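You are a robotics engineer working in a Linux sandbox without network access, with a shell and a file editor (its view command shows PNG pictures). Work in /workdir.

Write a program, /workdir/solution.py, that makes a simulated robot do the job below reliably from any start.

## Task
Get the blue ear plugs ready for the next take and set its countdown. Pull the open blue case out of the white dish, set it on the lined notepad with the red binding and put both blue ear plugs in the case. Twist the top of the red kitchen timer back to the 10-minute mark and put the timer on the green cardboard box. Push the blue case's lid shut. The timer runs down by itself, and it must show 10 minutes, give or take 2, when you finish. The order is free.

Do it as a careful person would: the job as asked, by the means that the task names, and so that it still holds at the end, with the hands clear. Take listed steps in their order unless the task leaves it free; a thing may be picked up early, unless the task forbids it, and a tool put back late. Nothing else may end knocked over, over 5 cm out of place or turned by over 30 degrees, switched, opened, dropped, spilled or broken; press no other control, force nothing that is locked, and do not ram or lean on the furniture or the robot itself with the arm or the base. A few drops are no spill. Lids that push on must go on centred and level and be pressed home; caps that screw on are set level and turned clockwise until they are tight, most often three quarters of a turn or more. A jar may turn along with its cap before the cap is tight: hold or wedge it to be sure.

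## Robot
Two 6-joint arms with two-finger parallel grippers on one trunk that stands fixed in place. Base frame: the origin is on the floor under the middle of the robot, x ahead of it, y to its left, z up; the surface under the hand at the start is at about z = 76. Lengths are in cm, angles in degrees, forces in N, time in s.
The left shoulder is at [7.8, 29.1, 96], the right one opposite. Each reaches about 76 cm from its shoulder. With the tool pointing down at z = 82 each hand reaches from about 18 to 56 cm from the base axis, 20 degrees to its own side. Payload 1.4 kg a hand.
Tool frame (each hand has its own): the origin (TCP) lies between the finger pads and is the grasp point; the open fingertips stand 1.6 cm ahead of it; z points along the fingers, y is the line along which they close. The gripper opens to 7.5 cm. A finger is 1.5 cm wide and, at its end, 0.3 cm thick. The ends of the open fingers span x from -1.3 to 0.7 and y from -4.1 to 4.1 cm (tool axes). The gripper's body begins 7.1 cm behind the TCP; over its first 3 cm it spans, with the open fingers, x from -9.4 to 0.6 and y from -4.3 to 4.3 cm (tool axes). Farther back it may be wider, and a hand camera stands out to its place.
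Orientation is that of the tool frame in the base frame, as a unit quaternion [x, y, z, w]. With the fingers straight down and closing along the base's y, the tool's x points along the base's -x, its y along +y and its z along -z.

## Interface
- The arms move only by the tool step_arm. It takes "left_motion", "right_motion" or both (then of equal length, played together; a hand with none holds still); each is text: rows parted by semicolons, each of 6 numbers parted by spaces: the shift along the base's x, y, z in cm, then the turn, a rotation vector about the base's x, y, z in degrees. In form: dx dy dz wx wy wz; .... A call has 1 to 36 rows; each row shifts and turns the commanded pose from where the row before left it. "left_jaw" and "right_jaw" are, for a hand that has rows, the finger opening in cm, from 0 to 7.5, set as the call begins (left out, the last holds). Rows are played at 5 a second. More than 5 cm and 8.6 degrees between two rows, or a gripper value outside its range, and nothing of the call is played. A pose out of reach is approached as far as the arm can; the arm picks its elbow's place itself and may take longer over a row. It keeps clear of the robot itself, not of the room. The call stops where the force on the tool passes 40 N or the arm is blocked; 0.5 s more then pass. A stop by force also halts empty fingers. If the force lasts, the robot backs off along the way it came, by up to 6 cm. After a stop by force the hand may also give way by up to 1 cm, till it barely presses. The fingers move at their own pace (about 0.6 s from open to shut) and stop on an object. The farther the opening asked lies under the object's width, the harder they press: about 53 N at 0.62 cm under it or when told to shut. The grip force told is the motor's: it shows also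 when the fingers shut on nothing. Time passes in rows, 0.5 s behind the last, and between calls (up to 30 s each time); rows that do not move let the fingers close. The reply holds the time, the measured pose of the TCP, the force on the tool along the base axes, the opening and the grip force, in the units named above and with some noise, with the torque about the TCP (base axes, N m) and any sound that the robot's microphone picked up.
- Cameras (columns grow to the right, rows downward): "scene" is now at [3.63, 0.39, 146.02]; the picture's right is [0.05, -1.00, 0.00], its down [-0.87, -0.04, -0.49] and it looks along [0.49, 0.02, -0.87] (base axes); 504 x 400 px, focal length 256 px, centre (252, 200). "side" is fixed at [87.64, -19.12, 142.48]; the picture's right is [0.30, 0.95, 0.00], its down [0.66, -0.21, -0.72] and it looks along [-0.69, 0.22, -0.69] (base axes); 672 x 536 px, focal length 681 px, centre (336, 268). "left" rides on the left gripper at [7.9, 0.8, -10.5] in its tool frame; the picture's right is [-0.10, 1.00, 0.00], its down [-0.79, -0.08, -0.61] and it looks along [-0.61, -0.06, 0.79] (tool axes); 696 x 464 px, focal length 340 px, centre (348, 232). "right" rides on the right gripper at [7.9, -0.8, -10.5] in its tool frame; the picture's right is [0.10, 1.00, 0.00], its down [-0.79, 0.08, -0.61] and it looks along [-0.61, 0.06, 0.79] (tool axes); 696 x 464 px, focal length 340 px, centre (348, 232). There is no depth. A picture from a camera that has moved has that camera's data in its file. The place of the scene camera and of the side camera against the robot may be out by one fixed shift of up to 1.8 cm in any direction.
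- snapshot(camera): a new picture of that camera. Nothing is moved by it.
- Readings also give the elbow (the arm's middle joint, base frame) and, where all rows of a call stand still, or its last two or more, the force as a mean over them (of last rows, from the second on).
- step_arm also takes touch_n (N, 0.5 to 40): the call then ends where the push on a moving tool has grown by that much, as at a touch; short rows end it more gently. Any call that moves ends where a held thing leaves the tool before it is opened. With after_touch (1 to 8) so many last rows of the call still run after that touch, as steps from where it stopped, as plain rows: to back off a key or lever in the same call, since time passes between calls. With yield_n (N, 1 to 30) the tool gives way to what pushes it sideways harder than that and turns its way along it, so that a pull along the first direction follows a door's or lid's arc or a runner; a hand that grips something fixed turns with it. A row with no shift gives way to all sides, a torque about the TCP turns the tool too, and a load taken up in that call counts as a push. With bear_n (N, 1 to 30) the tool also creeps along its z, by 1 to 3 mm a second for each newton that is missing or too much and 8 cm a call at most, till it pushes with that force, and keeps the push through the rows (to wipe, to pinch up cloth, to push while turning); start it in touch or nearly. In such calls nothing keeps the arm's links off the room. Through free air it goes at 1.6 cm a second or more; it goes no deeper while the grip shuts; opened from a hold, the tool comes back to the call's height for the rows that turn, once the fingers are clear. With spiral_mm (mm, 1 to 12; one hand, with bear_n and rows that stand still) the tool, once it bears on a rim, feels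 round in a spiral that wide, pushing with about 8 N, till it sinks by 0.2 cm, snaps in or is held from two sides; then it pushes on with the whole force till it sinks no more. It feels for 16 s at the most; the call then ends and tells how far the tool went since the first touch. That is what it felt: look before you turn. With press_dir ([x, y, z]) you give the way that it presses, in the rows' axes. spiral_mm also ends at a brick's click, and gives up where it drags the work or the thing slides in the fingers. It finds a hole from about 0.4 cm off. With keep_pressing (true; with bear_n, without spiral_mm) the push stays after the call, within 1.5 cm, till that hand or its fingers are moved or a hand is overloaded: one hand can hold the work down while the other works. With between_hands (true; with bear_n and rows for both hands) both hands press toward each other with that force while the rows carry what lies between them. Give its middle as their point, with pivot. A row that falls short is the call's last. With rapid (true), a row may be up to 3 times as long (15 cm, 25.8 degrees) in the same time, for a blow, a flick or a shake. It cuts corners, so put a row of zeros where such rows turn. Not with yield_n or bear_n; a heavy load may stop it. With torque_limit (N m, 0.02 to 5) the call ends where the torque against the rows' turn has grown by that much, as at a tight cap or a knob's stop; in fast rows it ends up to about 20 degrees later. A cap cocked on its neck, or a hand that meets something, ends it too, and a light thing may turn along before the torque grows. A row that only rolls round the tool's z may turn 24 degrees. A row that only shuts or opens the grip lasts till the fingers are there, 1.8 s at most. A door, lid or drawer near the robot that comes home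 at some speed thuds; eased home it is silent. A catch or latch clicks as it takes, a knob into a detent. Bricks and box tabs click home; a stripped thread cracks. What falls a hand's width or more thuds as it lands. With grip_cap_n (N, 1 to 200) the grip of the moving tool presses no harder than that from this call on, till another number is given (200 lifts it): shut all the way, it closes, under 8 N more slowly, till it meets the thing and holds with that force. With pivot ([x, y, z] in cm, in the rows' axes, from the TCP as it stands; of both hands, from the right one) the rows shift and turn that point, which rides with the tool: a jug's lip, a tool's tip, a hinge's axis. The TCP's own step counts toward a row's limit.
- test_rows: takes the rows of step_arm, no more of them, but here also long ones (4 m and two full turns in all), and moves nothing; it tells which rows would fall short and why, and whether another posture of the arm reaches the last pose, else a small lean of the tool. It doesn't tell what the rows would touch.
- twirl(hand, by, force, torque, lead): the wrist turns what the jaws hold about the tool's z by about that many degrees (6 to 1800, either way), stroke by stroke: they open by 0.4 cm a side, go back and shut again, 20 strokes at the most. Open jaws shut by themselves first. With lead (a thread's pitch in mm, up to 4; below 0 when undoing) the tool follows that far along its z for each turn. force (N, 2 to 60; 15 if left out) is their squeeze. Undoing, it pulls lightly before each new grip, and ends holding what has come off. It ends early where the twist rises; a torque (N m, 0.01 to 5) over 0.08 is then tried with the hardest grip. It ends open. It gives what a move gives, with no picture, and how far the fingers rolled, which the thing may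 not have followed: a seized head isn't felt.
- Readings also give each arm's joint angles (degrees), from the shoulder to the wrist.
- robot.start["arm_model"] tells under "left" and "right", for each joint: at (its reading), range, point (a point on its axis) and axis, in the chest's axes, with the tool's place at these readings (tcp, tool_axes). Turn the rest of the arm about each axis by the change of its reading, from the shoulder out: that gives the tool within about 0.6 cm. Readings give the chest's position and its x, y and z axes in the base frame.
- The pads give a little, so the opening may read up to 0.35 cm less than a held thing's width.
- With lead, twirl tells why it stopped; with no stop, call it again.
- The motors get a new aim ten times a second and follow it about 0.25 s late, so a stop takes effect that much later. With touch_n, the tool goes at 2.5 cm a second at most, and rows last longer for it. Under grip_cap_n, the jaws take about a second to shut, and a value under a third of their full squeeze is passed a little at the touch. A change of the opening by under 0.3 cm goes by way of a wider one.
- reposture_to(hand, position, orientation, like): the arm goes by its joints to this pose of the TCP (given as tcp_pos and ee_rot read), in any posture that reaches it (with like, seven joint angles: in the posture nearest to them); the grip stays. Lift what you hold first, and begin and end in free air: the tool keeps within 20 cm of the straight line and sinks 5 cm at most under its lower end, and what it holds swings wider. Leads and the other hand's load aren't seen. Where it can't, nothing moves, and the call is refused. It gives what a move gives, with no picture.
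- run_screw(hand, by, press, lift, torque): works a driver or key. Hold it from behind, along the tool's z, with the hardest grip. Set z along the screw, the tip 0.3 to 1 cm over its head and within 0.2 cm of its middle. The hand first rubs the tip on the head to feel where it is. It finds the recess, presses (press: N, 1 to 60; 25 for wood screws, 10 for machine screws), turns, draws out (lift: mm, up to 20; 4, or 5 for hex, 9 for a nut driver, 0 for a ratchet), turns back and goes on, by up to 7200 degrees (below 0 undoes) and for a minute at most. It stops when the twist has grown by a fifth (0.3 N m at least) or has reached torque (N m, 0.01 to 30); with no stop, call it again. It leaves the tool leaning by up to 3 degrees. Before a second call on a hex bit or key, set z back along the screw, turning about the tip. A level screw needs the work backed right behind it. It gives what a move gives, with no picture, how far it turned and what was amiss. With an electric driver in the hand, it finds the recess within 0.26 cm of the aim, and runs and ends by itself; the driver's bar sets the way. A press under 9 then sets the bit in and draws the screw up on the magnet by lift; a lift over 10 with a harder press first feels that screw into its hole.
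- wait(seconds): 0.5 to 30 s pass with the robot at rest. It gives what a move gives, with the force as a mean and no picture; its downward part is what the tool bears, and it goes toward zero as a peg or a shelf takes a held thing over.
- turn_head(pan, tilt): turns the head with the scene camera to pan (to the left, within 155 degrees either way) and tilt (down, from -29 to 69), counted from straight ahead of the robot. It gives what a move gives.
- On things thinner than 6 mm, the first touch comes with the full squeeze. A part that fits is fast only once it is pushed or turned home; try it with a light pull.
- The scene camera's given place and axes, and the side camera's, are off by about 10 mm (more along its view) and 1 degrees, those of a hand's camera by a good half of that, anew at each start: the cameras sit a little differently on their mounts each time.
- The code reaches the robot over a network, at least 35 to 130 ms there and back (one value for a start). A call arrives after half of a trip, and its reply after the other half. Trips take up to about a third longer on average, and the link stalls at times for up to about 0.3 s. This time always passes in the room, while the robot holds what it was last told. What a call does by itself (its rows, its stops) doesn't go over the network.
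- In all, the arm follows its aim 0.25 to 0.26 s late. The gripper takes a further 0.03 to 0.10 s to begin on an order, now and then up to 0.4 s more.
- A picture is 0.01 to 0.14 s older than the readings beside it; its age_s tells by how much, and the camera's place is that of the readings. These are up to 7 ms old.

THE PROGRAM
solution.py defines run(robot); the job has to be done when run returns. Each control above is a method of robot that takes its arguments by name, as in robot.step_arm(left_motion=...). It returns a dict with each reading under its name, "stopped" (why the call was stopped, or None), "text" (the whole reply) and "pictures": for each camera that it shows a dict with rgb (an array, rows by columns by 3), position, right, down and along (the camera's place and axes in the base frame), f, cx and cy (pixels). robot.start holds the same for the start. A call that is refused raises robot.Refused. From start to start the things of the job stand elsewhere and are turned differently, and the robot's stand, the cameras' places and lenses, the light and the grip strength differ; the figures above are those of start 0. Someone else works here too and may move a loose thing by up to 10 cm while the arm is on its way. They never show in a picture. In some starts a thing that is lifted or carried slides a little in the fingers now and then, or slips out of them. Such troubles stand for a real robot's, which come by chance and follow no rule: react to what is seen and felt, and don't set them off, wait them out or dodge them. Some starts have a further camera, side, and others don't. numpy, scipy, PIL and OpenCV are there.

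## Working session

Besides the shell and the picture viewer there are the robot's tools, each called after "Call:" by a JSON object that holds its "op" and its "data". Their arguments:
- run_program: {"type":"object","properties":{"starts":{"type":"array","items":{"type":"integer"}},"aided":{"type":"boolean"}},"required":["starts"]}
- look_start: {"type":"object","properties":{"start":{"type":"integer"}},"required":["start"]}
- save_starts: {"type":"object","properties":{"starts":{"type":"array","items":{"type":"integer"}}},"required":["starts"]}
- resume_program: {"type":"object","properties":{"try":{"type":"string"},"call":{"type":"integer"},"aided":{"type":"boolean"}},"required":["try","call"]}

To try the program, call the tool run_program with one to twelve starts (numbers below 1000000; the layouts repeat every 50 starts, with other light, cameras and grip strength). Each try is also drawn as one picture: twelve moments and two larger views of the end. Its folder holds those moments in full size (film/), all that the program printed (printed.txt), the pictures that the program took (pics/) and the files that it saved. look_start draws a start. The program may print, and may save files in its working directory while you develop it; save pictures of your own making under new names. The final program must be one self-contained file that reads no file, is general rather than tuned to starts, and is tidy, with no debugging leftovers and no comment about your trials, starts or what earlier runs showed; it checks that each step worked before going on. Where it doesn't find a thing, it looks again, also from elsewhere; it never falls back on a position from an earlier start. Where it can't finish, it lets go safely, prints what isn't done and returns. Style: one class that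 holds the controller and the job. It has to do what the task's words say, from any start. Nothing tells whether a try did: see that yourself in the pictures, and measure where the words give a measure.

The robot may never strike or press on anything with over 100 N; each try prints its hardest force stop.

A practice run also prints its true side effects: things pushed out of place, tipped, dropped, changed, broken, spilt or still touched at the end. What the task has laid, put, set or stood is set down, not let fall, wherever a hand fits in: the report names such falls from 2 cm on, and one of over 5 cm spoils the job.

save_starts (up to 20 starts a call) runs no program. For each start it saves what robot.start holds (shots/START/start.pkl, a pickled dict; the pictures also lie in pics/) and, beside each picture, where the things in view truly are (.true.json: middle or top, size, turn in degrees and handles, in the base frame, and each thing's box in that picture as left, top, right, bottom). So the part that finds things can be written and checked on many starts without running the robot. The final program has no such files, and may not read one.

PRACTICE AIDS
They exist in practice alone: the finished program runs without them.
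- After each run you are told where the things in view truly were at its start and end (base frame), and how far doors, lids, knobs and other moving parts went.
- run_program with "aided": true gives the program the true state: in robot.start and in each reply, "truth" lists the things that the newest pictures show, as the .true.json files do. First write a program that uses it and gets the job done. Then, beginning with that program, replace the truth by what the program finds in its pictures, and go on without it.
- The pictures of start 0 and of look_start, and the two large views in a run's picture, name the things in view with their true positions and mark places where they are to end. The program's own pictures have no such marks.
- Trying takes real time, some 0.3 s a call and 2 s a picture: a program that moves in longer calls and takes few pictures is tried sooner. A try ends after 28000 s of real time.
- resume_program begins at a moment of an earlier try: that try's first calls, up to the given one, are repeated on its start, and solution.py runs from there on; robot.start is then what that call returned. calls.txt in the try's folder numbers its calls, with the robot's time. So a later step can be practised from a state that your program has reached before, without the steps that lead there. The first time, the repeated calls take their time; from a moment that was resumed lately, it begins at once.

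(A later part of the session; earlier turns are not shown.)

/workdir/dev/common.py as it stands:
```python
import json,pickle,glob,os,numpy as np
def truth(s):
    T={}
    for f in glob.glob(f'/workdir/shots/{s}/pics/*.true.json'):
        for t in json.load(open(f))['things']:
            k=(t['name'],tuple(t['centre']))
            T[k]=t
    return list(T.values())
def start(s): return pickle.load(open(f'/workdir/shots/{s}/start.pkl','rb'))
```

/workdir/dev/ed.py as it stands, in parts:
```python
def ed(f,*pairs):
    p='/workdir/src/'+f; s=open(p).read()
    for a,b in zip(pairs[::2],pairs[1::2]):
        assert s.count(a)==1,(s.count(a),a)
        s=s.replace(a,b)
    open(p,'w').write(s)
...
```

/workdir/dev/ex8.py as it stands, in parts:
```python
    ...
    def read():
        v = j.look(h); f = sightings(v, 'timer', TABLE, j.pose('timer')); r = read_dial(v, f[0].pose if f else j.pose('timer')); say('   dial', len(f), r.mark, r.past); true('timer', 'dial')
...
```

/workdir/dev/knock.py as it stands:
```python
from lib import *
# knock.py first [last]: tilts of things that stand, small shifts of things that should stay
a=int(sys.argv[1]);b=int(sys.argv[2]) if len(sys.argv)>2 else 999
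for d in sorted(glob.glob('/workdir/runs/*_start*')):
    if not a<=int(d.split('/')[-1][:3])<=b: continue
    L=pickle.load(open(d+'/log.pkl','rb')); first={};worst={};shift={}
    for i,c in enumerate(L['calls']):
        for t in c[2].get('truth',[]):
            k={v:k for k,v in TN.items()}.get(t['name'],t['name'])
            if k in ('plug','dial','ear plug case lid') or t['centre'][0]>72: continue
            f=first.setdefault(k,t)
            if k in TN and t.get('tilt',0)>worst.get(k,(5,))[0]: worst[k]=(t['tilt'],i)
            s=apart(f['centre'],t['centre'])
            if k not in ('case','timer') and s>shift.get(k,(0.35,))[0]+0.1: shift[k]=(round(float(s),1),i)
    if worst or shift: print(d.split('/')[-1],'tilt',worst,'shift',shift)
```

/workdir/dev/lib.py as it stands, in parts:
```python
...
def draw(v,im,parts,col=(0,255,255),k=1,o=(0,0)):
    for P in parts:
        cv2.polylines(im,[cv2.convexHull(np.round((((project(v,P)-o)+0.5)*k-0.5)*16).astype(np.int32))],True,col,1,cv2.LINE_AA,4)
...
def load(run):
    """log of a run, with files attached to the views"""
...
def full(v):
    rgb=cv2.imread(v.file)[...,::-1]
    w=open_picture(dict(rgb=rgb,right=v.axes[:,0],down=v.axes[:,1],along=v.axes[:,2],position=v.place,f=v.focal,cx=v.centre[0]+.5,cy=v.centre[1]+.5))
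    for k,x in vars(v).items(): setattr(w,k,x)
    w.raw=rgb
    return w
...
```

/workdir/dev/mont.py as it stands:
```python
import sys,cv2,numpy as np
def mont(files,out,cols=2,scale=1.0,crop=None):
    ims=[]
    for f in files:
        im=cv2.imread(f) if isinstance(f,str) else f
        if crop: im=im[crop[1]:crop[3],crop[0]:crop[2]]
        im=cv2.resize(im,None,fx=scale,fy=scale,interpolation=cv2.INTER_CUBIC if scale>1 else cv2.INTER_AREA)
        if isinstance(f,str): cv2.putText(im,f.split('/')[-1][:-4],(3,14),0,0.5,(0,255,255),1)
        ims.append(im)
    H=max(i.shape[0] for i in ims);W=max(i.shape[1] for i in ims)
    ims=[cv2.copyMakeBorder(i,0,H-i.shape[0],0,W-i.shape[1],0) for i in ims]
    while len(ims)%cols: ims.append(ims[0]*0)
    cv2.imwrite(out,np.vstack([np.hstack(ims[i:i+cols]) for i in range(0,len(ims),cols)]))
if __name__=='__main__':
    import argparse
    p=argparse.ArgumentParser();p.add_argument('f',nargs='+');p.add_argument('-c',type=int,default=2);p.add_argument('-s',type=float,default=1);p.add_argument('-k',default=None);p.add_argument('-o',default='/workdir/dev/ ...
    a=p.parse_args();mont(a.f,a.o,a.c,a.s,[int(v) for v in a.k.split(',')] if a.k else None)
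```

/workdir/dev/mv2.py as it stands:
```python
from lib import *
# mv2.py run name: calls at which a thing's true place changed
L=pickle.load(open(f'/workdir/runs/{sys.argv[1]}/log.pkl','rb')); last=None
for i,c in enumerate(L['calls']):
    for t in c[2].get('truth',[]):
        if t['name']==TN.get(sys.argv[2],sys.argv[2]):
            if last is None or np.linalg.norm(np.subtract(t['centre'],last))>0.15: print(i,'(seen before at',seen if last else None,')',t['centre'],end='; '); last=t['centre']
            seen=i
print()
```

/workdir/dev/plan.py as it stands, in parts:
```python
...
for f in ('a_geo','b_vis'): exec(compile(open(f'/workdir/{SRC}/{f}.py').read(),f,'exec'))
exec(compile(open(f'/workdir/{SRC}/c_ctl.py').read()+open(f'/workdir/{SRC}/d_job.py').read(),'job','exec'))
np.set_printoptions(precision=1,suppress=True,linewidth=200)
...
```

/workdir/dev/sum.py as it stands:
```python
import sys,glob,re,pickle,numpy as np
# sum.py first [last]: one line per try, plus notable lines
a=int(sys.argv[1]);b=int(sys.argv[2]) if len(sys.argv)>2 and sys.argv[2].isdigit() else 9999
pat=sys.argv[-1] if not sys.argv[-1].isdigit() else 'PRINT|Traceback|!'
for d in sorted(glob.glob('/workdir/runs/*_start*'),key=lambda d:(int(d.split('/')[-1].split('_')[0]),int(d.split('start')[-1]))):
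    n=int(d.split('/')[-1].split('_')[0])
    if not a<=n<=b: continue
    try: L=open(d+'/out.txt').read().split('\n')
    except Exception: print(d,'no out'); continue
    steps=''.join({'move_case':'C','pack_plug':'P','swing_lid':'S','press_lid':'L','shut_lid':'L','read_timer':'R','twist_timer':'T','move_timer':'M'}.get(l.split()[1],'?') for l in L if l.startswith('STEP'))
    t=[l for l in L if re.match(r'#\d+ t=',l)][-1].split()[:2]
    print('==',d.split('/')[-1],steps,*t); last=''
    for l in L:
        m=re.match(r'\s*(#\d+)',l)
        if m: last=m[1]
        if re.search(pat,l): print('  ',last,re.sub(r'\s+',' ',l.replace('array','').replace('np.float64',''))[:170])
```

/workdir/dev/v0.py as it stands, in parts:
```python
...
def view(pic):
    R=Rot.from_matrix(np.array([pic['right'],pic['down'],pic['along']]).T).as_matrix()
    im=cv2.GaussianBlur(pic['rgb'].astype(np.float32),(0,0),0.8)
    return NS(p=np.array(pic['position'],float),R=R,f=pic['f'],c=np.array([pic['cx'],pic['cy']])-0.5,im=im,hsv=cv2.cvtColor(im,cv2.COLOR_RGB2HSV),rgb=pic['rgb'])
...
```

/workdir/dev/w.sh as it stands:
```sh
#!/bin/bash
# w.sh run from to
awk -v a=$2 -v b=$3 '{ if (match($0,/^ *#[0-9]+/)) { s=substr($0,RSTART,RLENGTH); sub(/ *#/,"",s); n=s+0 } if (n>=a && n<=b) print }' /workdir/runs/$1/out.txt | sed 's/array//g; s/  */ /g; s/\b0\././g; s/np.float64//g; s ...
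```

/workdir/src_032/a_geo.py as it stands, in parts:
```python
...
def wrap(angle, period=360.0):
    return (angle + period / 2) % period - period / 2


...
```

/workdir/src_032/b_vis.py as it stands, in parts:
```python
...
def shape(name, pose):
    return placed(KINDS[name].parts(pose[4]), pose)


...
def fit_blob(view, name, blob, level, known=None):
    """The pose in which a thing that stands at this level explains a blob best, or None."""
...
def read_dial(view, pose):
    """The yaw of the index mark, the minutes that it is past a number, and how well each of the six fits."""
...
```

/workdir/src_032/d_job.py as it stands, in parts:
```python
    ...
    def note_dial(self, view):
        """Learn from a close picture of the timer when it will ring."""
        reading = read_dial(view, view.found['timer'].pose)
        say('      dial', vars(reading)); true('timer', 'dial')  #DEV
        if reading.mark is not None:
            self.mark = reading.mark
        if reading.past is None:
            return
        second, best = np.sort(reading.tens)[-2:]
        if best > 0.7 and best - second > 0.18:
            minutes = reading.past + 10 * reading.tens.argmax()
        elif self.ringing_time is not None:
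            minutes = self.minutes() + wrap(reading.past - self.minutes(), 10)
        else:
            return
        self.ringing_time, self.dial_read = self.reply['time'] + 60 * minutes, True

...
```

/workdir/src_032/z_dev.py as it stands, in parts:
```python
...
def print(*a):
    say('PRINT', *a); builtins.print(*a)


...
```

```bash
cd /workdir && python3 dev/final.py >/dev/null; cd dev && python3 sum.py 36 'PRINT S|PRINT N|Traceback' | cut -c1-200; python3 knock.py 36
```

```text
== 036_start540 CPPLLLRTM?M #174 t=213.9
   #136 PRINT Setback: the timer is not to be seen where it was
== 036_start541 CPPLLLR?RTM #173 t=228.9
   #123 PRINT Setback: the timer is no longer where it was
== 036_start542 CPPLLLR?RTM #176 t=238.2
   #123 PRINT Setback: the timer is no longer where it was
== 036_start543 CPPLLLRTM #162 t=198.4
== 036_start544 CPPLLLRT?TM #176 t=230.6
   #126 PRINT Setback: the timer is no longer where it was
== 036_start545 CPPLLLRTM #172 t=206.9
== 036_start546 CPPLLLRTM #163 t=200.3
== 036_start548 CPPLLLR?RTM #189 t=226.2
   #140 PRINT Setback: the timer is no longer where it was
== 036_start549 CPPLLLRTM #166 t=207.9
== 036_start593 CPPLLLRTM #159 t=196.3
== 036_start594 CPPLLLRTM?RM?TM #211 t=275.0
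   #145 PRINT Setback: the right hand did not get there: stopped in row 9 (right hand): the held thing left the tool; the commanded pose is now the measured one
   #162 PRINT Setback: the timer is no longer where it was
== 036_start598 CPPLLLRTM?M #195 t=254.7
   #161 PRINT Setback: the timer is no longer where it was
036_start543 tilt {'case': (7, 90)} shift {}
036_start544 tilt {'case': (11, 105)} shift {}
036_start545 tilt {'case': (9, 93)} shift {}
036_start548 tilt {'case': (11, 106)} shift {}
036_start594 tilt {'case': (6, 84)} shift {}
036_start598 tilt {'case': (10, 105)} shift {}
```

```bash
cd /workdir/dev && for s in 540 541 542 544 548 594 598; do echo == $s; python3 mv2.py 036_start$s 'kitchen timer' | head -4 | cut -c1-220; done; grep -n -A200 "STEP twist" ../runs/036_start549/out.txt | grep -v settle | cut -c1-200 | sed 's/np.float64//g' | head -75
```

```text
== 540
0 (seen before at None ) [41.0, -15.0, 77.7]; 135 (seen before at 134 ) [34.0, -19.5, 77.7]; 157 (seen before at 156 ) [33.8, -19.6, 82.0]; 159 (seen before at 158 ) [50.5, -24.1, 82.0]; 163 (seen before at 162 ) [50.4, 
== 541
0 (seen before at None ) [46.0, -10.0, 77.7]; 122 (seen before at 121 ) [41.3, -9.1, 77.7]; 123 (seen before at 122 ) [40.3, -8.9, 77.7]; 156 (seen before at 155 ) [40.1, -8.9, 81.9]; 158 (seen before at 157 ) [58.0, -23
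== 542
0 (seen before at None ) [41.0, -10.0, 77.7]; 122 (seen before at 121 ) [42.8, -7.1, 77.7]; 123 (seen before at 122 ) [44.5, -4.3, 77.7]; 124 (seen before at 123 ) [45.7, -2.4, 77.7]; 159 (seen before at 158 ) [45.4, -2.
== 544
0 (seen before at None ) [46.0, -20.0, 77.7]; 123 (seen before at 122 ) [50.0, -24.0, 77.7]; 159 (seen before at 158 ) [49.8, -24.1, 82.1]; 161 (seen before at 160 ) [68.6, -17.8, 82.5]; 165 (seen before at 164 ) [68.3, 
== 548
0 (seen before at None ) [41.0, -20.0, 77.7]; 139 (seen before at 138 ) [43.5, -18.0, 77.7]; 140 (seen before at 139 ) [44.0, -17.5, 77.7]; 141 (seen before at 140 ) [46.4, -15.6, 77.7]; 172 (seen before at 171 ) [46.2, 
== 594
0 (seen before at None ) [46.0, -20.0, 77.7]; 143 (seen before at 142 ) [45.7, -20.0, 82.0]; 145 (seen before at 144 ) [53.5, -20.2, 77.7]; 160 (seen before at 159 ) [60.4, -22.4, 77.7]; 194 (seen before at 193 ) [60.2, 
== 598
0 (seen before at None ) [41.0, -20.0, 77.7]; 160 (seen before at 159 ) [42.2, -26.8, 77.7]; 161 (seen before at 160 ) [42.7, -29.7, 77.7]; 178 (seen before at 177 ) [42.7, -29.8, 82.1]; 180 (seen before at 179 ) [56.8, 
216:STEP twist_timer
217-   choose twist the timer ('right', 0, 0) 0
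218-   choose get there (0, 0) 0
219-#127 t=160.1 r [40.53 -9.88 85.6 ] y-13 l0 e [-0.06  0.02  0.19] F [-6.6, -3.0, -0.7] gap 7.49 0.0  
220-   #128 look right tim(0) dis(0) plugs [] 0.2s
221-#129 t=162.1 r [40.55 -9.81 81.86] y-13 l0 e [0.3  0.23 0.49] F [0.4, 1.0, 1.4] gap 7.49 0.0  
223-   #130 look right tim(0) plugs [] 0.1s
224-#131 t=163.3 r [40.44 -9.84 81.79] y-13 l0 e [-0.05  0.01 -0.48] F [1.2, 1.1, -1.2] gap 7.49 0.1  
226-#132 t=164.2 r [40.31 -9.86 81.73] y-13 l-0 e [-0.11  0.   -0.11] F [-1.7, -1.0, 0.5] gap 7.49 0.0  
227-#133 t=165.4 r [40.34 -9.83 81.82] y-13 l-0 e [-0.08  0.03 -0.02] F [-2.6, -1.1, 0.5] gap 6.11 31.3  
228-#134 t=169.1 r [40.27 -9.86 81.45] y13 l-1 e [1.62 1.21 3.43] F [-3.1, -1.3, 12.7] gap 6.11 31.4  
229-#135 t=170.0 r [40.35 -9.85 81.81] y12 l-0 e [0.1  0.02 0.32] F [5.7, 3.0, 3.4] gap 6.11 31.9  
230-#136 t=171.1 r [40.28 -9.86 81.63] y12 l-0 e [0.03 0.02 0.15] F [1.7, 1.6, 1.2] gap 7.49 0.0  
231-#137 t=172.6 r [40.21 -9.9  84.7 ] y12 l-0 e [-0.22 -0.11 -0.53] F [0.8, 0.0, -1.6] gap 7.49 0.0  
232-   #138 look right box(0) tim(-0) plugs [] 0.2s
233-      dial {'mark': (180.0), 'past': (0.41666666666666785), 'q': (0.9371666122459703), 'tens': array([0.2 , 0.47, 0.32, 0.36, 0.39, 0.28])}
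234-      TRUE timer [40.9, -10.0, 77.7] -89.0 0  | dial [40.9, -10.0, 80.8]   62.6
235-STEP move_timer
236-   choose take the timer to the box ('right', 30, 18) 23
237-   choose get there (0, 0) 0
238-#139 t=176.0 r [53.11 -4.06 88.51] y30 l18 e [ 0.24 -0.09  0.42] F [-13.9, -8.0, -3.4] gap 7.49 0.1  
239-   #140 look right !box(31) box(1) dis(11) plugs [] 0.2s
240-   choose get there (0, 0) 0
241-#141 t=178.3 r [ 39.34 -10.32  86.1 ] y20 l19 e [ 0.29 -0.01 -0.02] F [6.8, 4.6, 0.1] gap 7.49 0.0  
242-   #142 look right box(8) tim(6) plugs [] 0.2s
243-#143 t=180.9 r [ 39.76 -10.14  79.85] y20 l18 e [0.25 0.12 0.51] F [0.7, 0.9, 2.3] gap 7.49 0.1  
245-   #144 look right box(10) tim(5) plugs [] 0.2s
246-#145 t=182.3 r [ 39.93 -10.06  79.99] y20 l18 e [-0.03 -0.19  0.09] F [1.0, 0.9, 0.2] gap 7.49 0.0  
248-#147 t=183.4 r [ 39.94 -10.11  79.98] y20 l18 e [ 0.   -0.06 -0.03] F [-0.6, -0.5, -0.7] gap 7.49 0.1  
249-#148 t=184.9 r [ 39.95 -10.13  79.98] y20 l18 e [ 0.01 -0.09 -0.03] F [-4.0, -1.5, 0.8] gap 6.14 30.0  
250-#149 t=186.4 r [ 39.84 -10.22  84.38] y20 l17 e [-0.65 -0.4  -1.23] F [0.0, -0.1, -4.4] gap 6.14 29.9  
251-      slide -0.0
252-   choose get there (0, 0) 0
253-#151 t=188.5 r [54.36 -3.05 84.68] y30 l19 e [-0.01  0.19 -0.09] F [-13.5, -5.9, -3.5] gap 6.11 28.7  
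254-      slide 0.1
255-   #153 look scene box(1) dis(-0) not(-0) plugs [] 0.2s
256-   #154 look right box(16) dis(2) plugs [] 0.2s
257-      green 0.8774592713506543
258-#155 t=190.7 r [53.66 -3.52 82.41] y30 l16 e [-0.39  0.07 -0.28] F [1.0, 0.4, 1.2] gap 6.11 27.8  
259-#156 t=191.6 r [53.9  -3.4  81.99] y30 l17 e [-0.31 -0.11 -0.6 ] F [8.2, 5.4, 0.8] gap 6.11 28.3  
260-#157 t=192.4 r [53.64 -3.41 81.93] y30 l17 e [-0.27 -0.01 -0.12] F [-9.7, -4.9, -2.8] gap 6.11 28.2  
261-#158 t=193.5 r [53.78 -3.38 82.1 ] y30 l17 e [-0.14  0.02  0.06] F [-6.6, -4.2, -0.7] gap 7.49 0.1  
262-#159 t=195.2 r [53.   -3.83 87.84] y30 l17 e [-0.11 -0.05 -1.07] F [12.2, 7.2, 1.1] gap 7.49 0.0  
263-   #160 look right !box(41) box(-0) tim(12) dis(19) plugs [] 0.3s
264-      dial {'mark': (178.0), 'past': None, 'q': (0.36635798361961003)}
265-      TRUE timer [55.2, -3.1, 80.3] -86.0 0  | dial [55.2, -3.1, 83.4]   54.0
266-   choose get there (0, 0) 0
267-#161 t=199.2 r [ 26.36 -20.01 100.29] y11 l13 e [0.09 0.27 0.08] F [4.0, 1.4, 2.2] gap 7.49 0.1  
268-#162 t=201.3 r [ 25.84 -46.97 102.3 ] y31 l5 e [-0.35 -0.08 -0.05] F [-1.6, 2.6, -2.0] gap 7.49 0.2  
269-#163 t=204.4 l [35.1  14.95 99.53] y-13 l21 e [-0.4   0.41  0.04] F [-2.5, 1.9, -1.9] gap 7.46 0.0  
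270-#163 t=204.4 r [ 35.29 -14.71  99.15] y7 l17 e [-0.21  0.02 -0.08] F [-3.2, -4.3, -3.3] gap 7.49 0.0  
271-   #164 look left box(2) dis(3) plugs [] 0.3s
272-   #165 look right box(2) tim(0) dis(2) plugs [] 0.3s
273-#166 t=207.9 l [ 26.15  48.82 102.36] y-36 l6 e [-0.27  0.04  0.19] F [-1.4, -1.9, -2.9] gap 7.46 0.1  
274-#166 t=207.9 r [ 25.92 -46.74 101.96] y31 l5 e [-0.12  0.13 -0.18] F [-1.5, 2.9, -2.8] gap 7.49 0.0  
275-   #167 look scene box(-0) tim(-0) dis(1) not(-0) plugs [] 0.2s
276-PRINT Done; the timer shows 9.8 minutes.
```

```bash
cd /workdir && dev/w.sh 036_start540 132 136 150 2>/dev/null || grep -E "^#13[2-6] " runs/036_start540/out.txt; grep -E "^#1(19|2[0-6]) " runs/036_start544/out.txt | cut -c1-140; cd dev; cat > t_last.py <<'E'
import glob,re,numpy as np
R=[]
for d in sorted(glob.glob('/workdir/runs/0[23]*_start*')):
    try: L=open(d+'/out.txt').read().replace('np.float64','').split('\n')
    except Exception: continue
    t=0;step='';prev=None
    for i,l in enumerate(L):
        m=re.match(r'#\d+ t=([\d.]+)',l)
        if m: t=float(m[1])
        if l.startswith('STEP'): step=l.split()[1]
        m=re.search(r"timer to the box \('\w+', (-?\d+), (\d+)",l)
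        if m: lean=int(m[2])
        if l.strip().startswith('dial {'):
            m=re.search(r'dial \[.*\]\s+([\d.]+)',L[i+1])
            if not m: continue
            v=float(m[1])+t/10; q=re.search(r"'q': \(?([\d.]+)",l); p=re.search(r"'past': \(?([\d.]+)",l)
            if step=='move_timer' and prev is not None: R.append((round(v-prev,1),d.split('/')[-1],lean,round(float(q[1]),2) if q else None,p and round((float(p[1])*6-float(m[1])+30)%60-30,1)))
            prev=v
print(len(R),'unread',sum(r[-1] is None for r in R))
for r in sorted(R,key=lambda r:-abs(r[0]))[:10]: print(r)
print([r for r in R if r[-1] is None])
print(max(abs(r[-1]) for r in R if r[-1] is not None))
E
python3 t_last.py
```

```text
 #132 look right box(1) tim(0) cas(1) not(-21) plugs [] .4s
 dial {'mark': (180.0) 'past': (.33333333333333215) 'q': (.8748616841754917) 'tens': ([.13 .52 .29 .29 .32 .24])}
 TRUE timer [40.9 -15.1 77.7] -90.0 0 | dial [40.9 -15.1 80.8] 61.7
STEP move_timer
 choose take the timer to the box ('right' 10 10) 11
#133 t=166.4 r [49.96 -25.03 88.77] y10 l10 F [-7.6 -.3 -1.7] gap 7.48 .2 
 #134 look right box(1) plugs [] .2s
#135 t=168.3 r [40.56 -15.42 85.87] y10 l10 F [4.2 .5 -2.3] gap 7.48 .1 
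 #136 look right box(0) cas(-0) plugs [] .3s
PRINT Setback: the timer is not to be seen where it was
#119 t=153.3 r [ 44.47 -20.04  85.64] y-0 l25 e [-0.22  0.   -0.24] F [3.2, 0.8, -1.3] gap 7.49 0.0  
#121 t=155.8 r [ 45.84 -20.05  85.84] y-14 l0 e [-0.24  0.12  0.26] F [-7.8, 0.0, -0.8] gap 7.49 0.1  
#123 t=157.7 r [ 46.13 -20.04  82.15] y-13 l0 e [0.24 0.11 0.6 ] F [0.1, 0.8, 1.4] gap 7.49 0.0  
#124 t=158.6 r [ 46.11 -19.94  82.12] y-13 l0 e [0.17 0.09 0.46] F [0.2, -0.4, 0.5] gap 7.49 0.0  
#125 t=159.4 r [ 46.14 -19.91  82.07] y-13 l0 e [0.14 0.22 0.28] F [6.3, 1.0, -0.3] gap 7.49 0.1  
124 unread 11
(-38.5, '020_start15', 26, 0.81, 0.2)
(11.8, '029_start324', 46, 0.84, -0.7)
(-6.3, '036_start549', 18, 0.37, None)
(-5.4, '025_start201', 30, 0.67, 0.0)
(-4.1, '022_start55', 10, 0.86, 0.5)
(-3.7, '021_start31', 10, 0.74, 0.5)
(-3.3, '021_start25', 18, 0.7, 0.3)
(-3.2, '030_start324', 34, 0.91, -0.2)
(-3.0, '021_start36', 18, 0.86, -0.1)
(-3.0, '022_start82', 18, 0.86, 0.5)
[(0.9, '022_start51', 30, 0.49, None), (0.1, '022_start76', 26, None, None), (-1.4, '022_start78', 34, 0.16, None), (0.6, '027_start250', 10, None, None), (0.6, '027_start256', 26, None, None), (0.5, '027_start258', 14, None, None), (0.4, '027_start261', 26, None, None), (0.5, '028_start258', 10, None, None), (0.7, '028_start259', 26, None, None), (0.1, '028_start262', 30, None, None), (-6.3, '036_start549', 18, 0.37, None)]
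2.2
```

```bash
cd /workdir/dev && cat > t.py <<'E'
from lib import *
L=load('036_start549'); ims=[]
for n in (138,140,142,144,154,160):
    v=L['by'][n]; print(n,v.est['box'],v.est['timer'][:3],v.est['dish'][:3])
    im=cv2.imread(v.file)
    for k in ('box','timer','dish'): draw(v,im,shape(k,v.est[k]))
    cv2.putText(im,'#%d'%n,(3,20),0,0.7,(0,255,255),2); ims.append(im)
cv2.imwrite('m.png',np.vstack([np.hstack(ims[i:i+2]) for i in (0,2,4)]))
E
python3 t.py; grep -E "look.*(box|dis)" ../runs/036_start549/out.txt | cut -c1-70 | head -12
```

```text
138 [ 54.21  -3.22  76.   159.87   0.  ] [40.35 -9.86 76.  ] [54.78 14.14 76.09]
140 [ 54.36  -2.95  75.8  159.68   0.  ] [40.32 -9.94 75.97] [54.79 14.12 76.09]
142 [ 54.43  -3.05  75.88 159.92   0.  ] [40.33 -9.92 75.98] [54.83 14.14 76.09]
144 [ 54.46  -2.91  75.88 160.06   0.  ] [40.39 -9.79 75.97] [54.84 14.25 76.09]
154 [ 54.47  -2.9   75.81 159.89   0.  ] [40.33 -9.8  75.96] [54.85 14.24 76.09]
160 [ 54.37  -2.9   75.78 159.62   0.  ] [55.01 -2.75 78.34] [54.84 14.27 76.09]
   #4 look left box(-1) not(-5) plugs [array([46.8,  3. ]), array([28.
   #6 look right box(4) tim(0) plugs [array([43.7,  2.4])] 0.2s
   #8 look left box(3) tim(2) dis(-0) plugs [array([42.3,  1.9])] 0.3s
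   #9 look right box(3) tim(0) dis(-1) plugs [array([42. ,  1.7])] 0.4
   #11 look scene box(0) tim(-0) dis(0) not(2) plugs [] 0.2s
   #14 look left box(1) dis(0) cas(-0) plugs [] 0.4s
   #16 look left box(2) dis(1) cas(4) plugs [] 0.4s
   #18 look left box(1) dis(1) cas(1) plugs [] 0.3s
   #20 look left dis(0) cas(1) plugs [] 0.3s
   #25 look left box(1) dis(8) plugs [array([42.3,  1.6])] 0.2s
   #26 look scene box(-1) tim(-1) dis(1) plugs [] 0.1s
   #32 look left tim(1) dis(0) cas(-0) plugs [array([42.1,  1.6])] 0.4
```

View /workdir/dev/m.png

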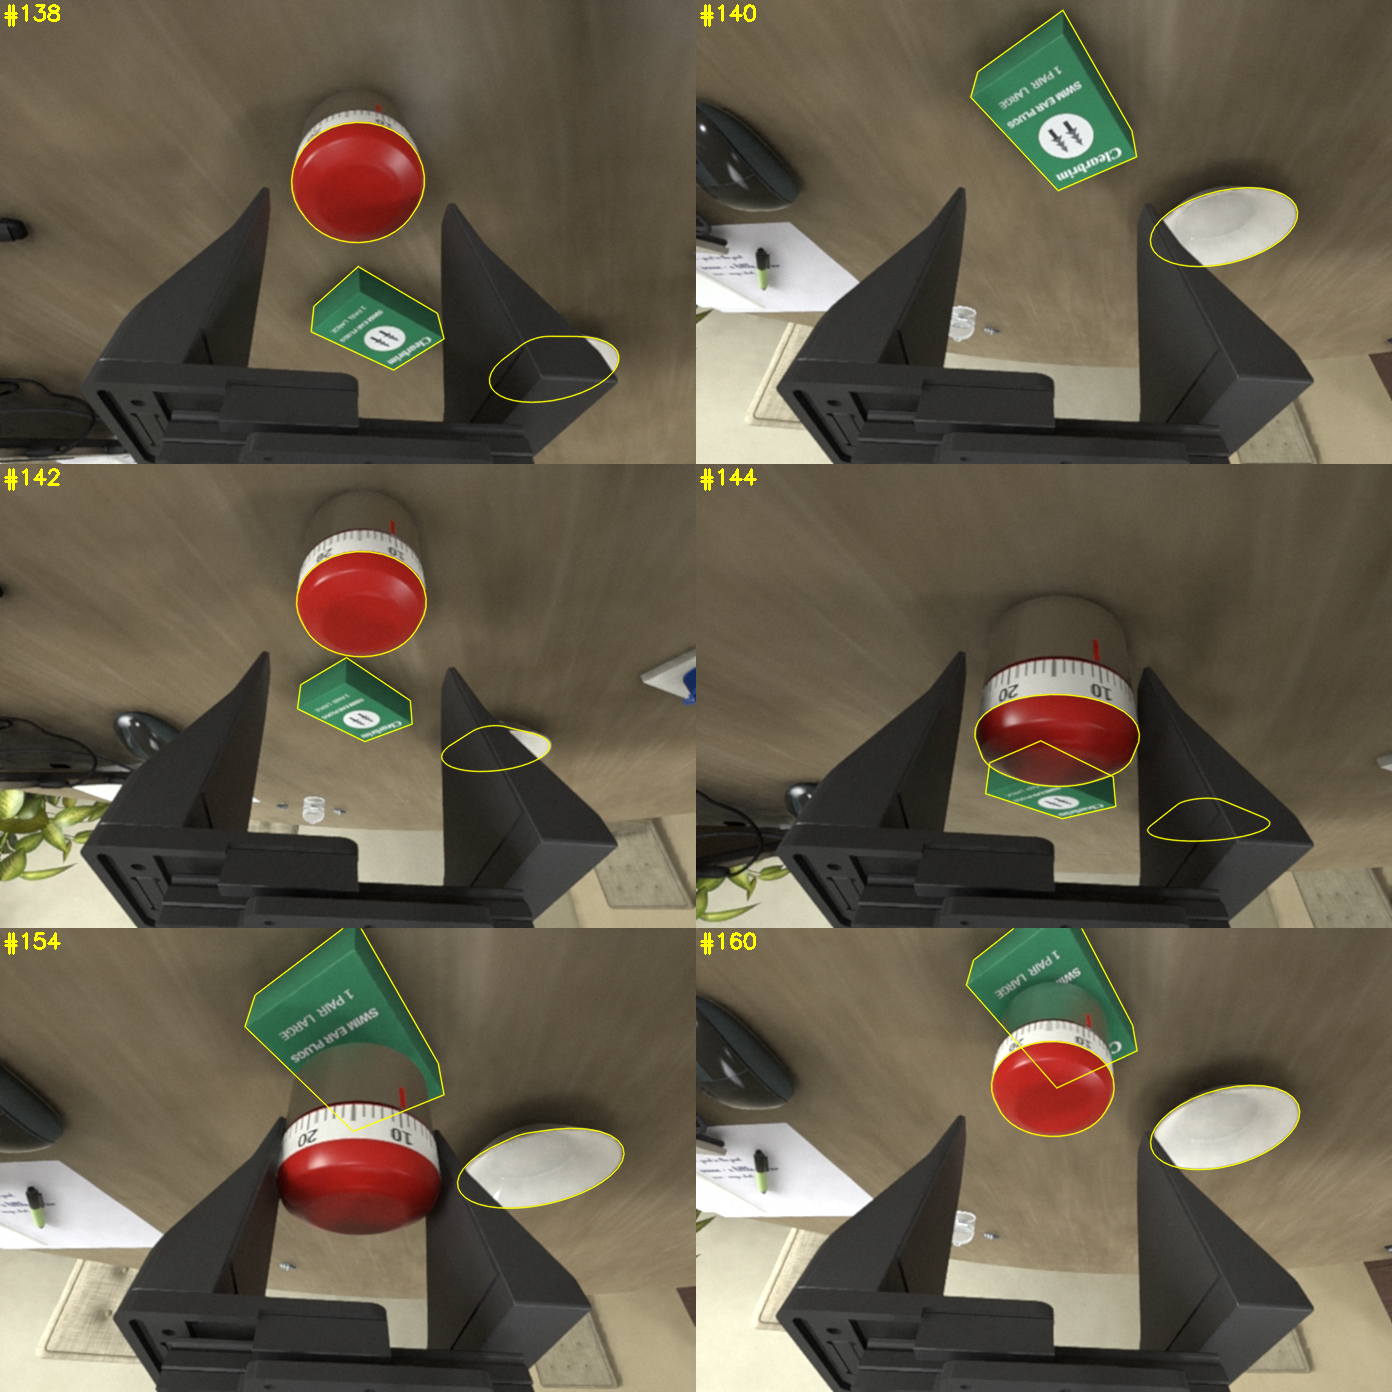

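```bash
cd /workdir/dev && cat > t_dial2.py <<'E'
import os
os.environ['OMP_NUM_THREADS']=os.environ['OPENBLAS_NUM_THREADS']='1'
from lib import *
import re
from multiprocessing import Pool
def one(d):
    try: L=load(d); T=open(d+'/out.txt').read().split('\n')
    except Exception: return []
    out=[]
    for i,l in enumerate(T):
        m=re.match(r'\s+#(\d+) look',l)
        if m: n=int(m[1])
        if l.strip().startswith('dial {'):
            s=L['by'][n]
            if 'dial' not in s.truth or 'timer' not in s.found: continue
            v=full(s); true=s.truth['dial']['now']; res=[]
            refit=fit_blob(v,'timer',s.found['timer'].blob,s.est['timer'][2],s.est['timer'])
            for pose in (s.found['timer'].pose,s.est['timer'],refit.pose if refit else s.est['timer']):
                r=read_dial(v,pose); q=getattr(r,'q',0)
                if r.past is None: res+=[q,np.nan,np.nan]
                else:
                    b,a=np.sort(r.tens)[-2:]
                    res+=[q,wrap(6*r.past-true,60),wrap(6*r.past+60*r.tens.argmax()-true) if a>.7 and a-b>.18 else np.nan]
            out.append((d.split('/')[-1],n,res))
    return out
if __name__=='__main__':
    r=sum(Pool(2).map(one,sorted(glob.glob('/workdir/runs/0[23]*_start*'))),[])
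    A=np.array([x[2] for x in r]); print(len(A))
    for k in range(3):
        q,e,f=A[:,3*k:3*k+3].T
        print('q pct',np.percentile(q[q>0],[1,3,10,50]),'read',np.isfinite(e).sum(),'err rms %.2f max %.1f'%(np.sqrt(np.nanmean(e**2)),np.nanmax(abs(e))),'tens',np.isfinite(f).sum(),'wrong',(abs(f)>20).sum())
    for x in r:
        if 0<min(x[2][::3])<0.55: print(x[0],x[1],np.array(x[2][::3]))
E
python3 t_dial2.py
```

```text
564
q pct [0.47 0.59 0.7  0.85] read 472 err rms 0.39 max 2.2 tens 243 wrong 0
q pct [0.77 0.79 0.83 0.89] read 479 err rms 0.36 max 2.0 tens 296 wrong 0
q pct [0.76 0.79 0.83 0.89] read 479 err rms 0.35 max 1.1 tens 297 wrong 0
020_start20 132 [0.52 0.88 0.88]
020_start28 156 [0.54 0.87 0.88]
022_start51 154 [0.49 0.85 0.85]
022_start78 155 [0.16 0.83 0.84]
022_start89 121 [0.51 0.94 0.91]
024_start126 170 [0.5  0.87 0.89]
025_start203 131 [0.54 0.87 0.89]
031_start376 139 [0.25 0.82 0.87]
032_start414 131 [0.52 0.86 0.87]
034_start247 114 [0.43 0.91 0.88]
036_start542 146 [0.54 0.8  0.82]
036_start549 120 [0.29 0.93 0.91]
036_start549 160 [0.37 0.91 0.93]
```

```bash
cd /workdir/dev && python3 - <<'E'
from ed import *
ed('d_job.py', "read_dial(view, view.found['timer'].pose)", "read_dial(view, self.pose('timer'))")
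E
cd /workdir && grep -n "view.found\|\.found" src/c_ctl.py src/d_job.py | cut -c1-160; dev/mk.sh
```

```text
src/c_ctl.py:236:            self.study(view, sorted(names, key=lambda name: name in view.found and not view.found[name].moved))
src/c_ctl.py:237:        self.fresh.update(view.found)
src/c_ctl.py:239:        if needed and needed not in view.found:
src/c_ctl.py:249:        view.found = {}
src/c_ctl.py:253:                view.found[name] = fit
src/c_ctl.py:258:        return sum(fit.moved for fit in view.found.values())
src/d_job.py:230:            if 'notepad' not in self.look(hand).found:
built
```

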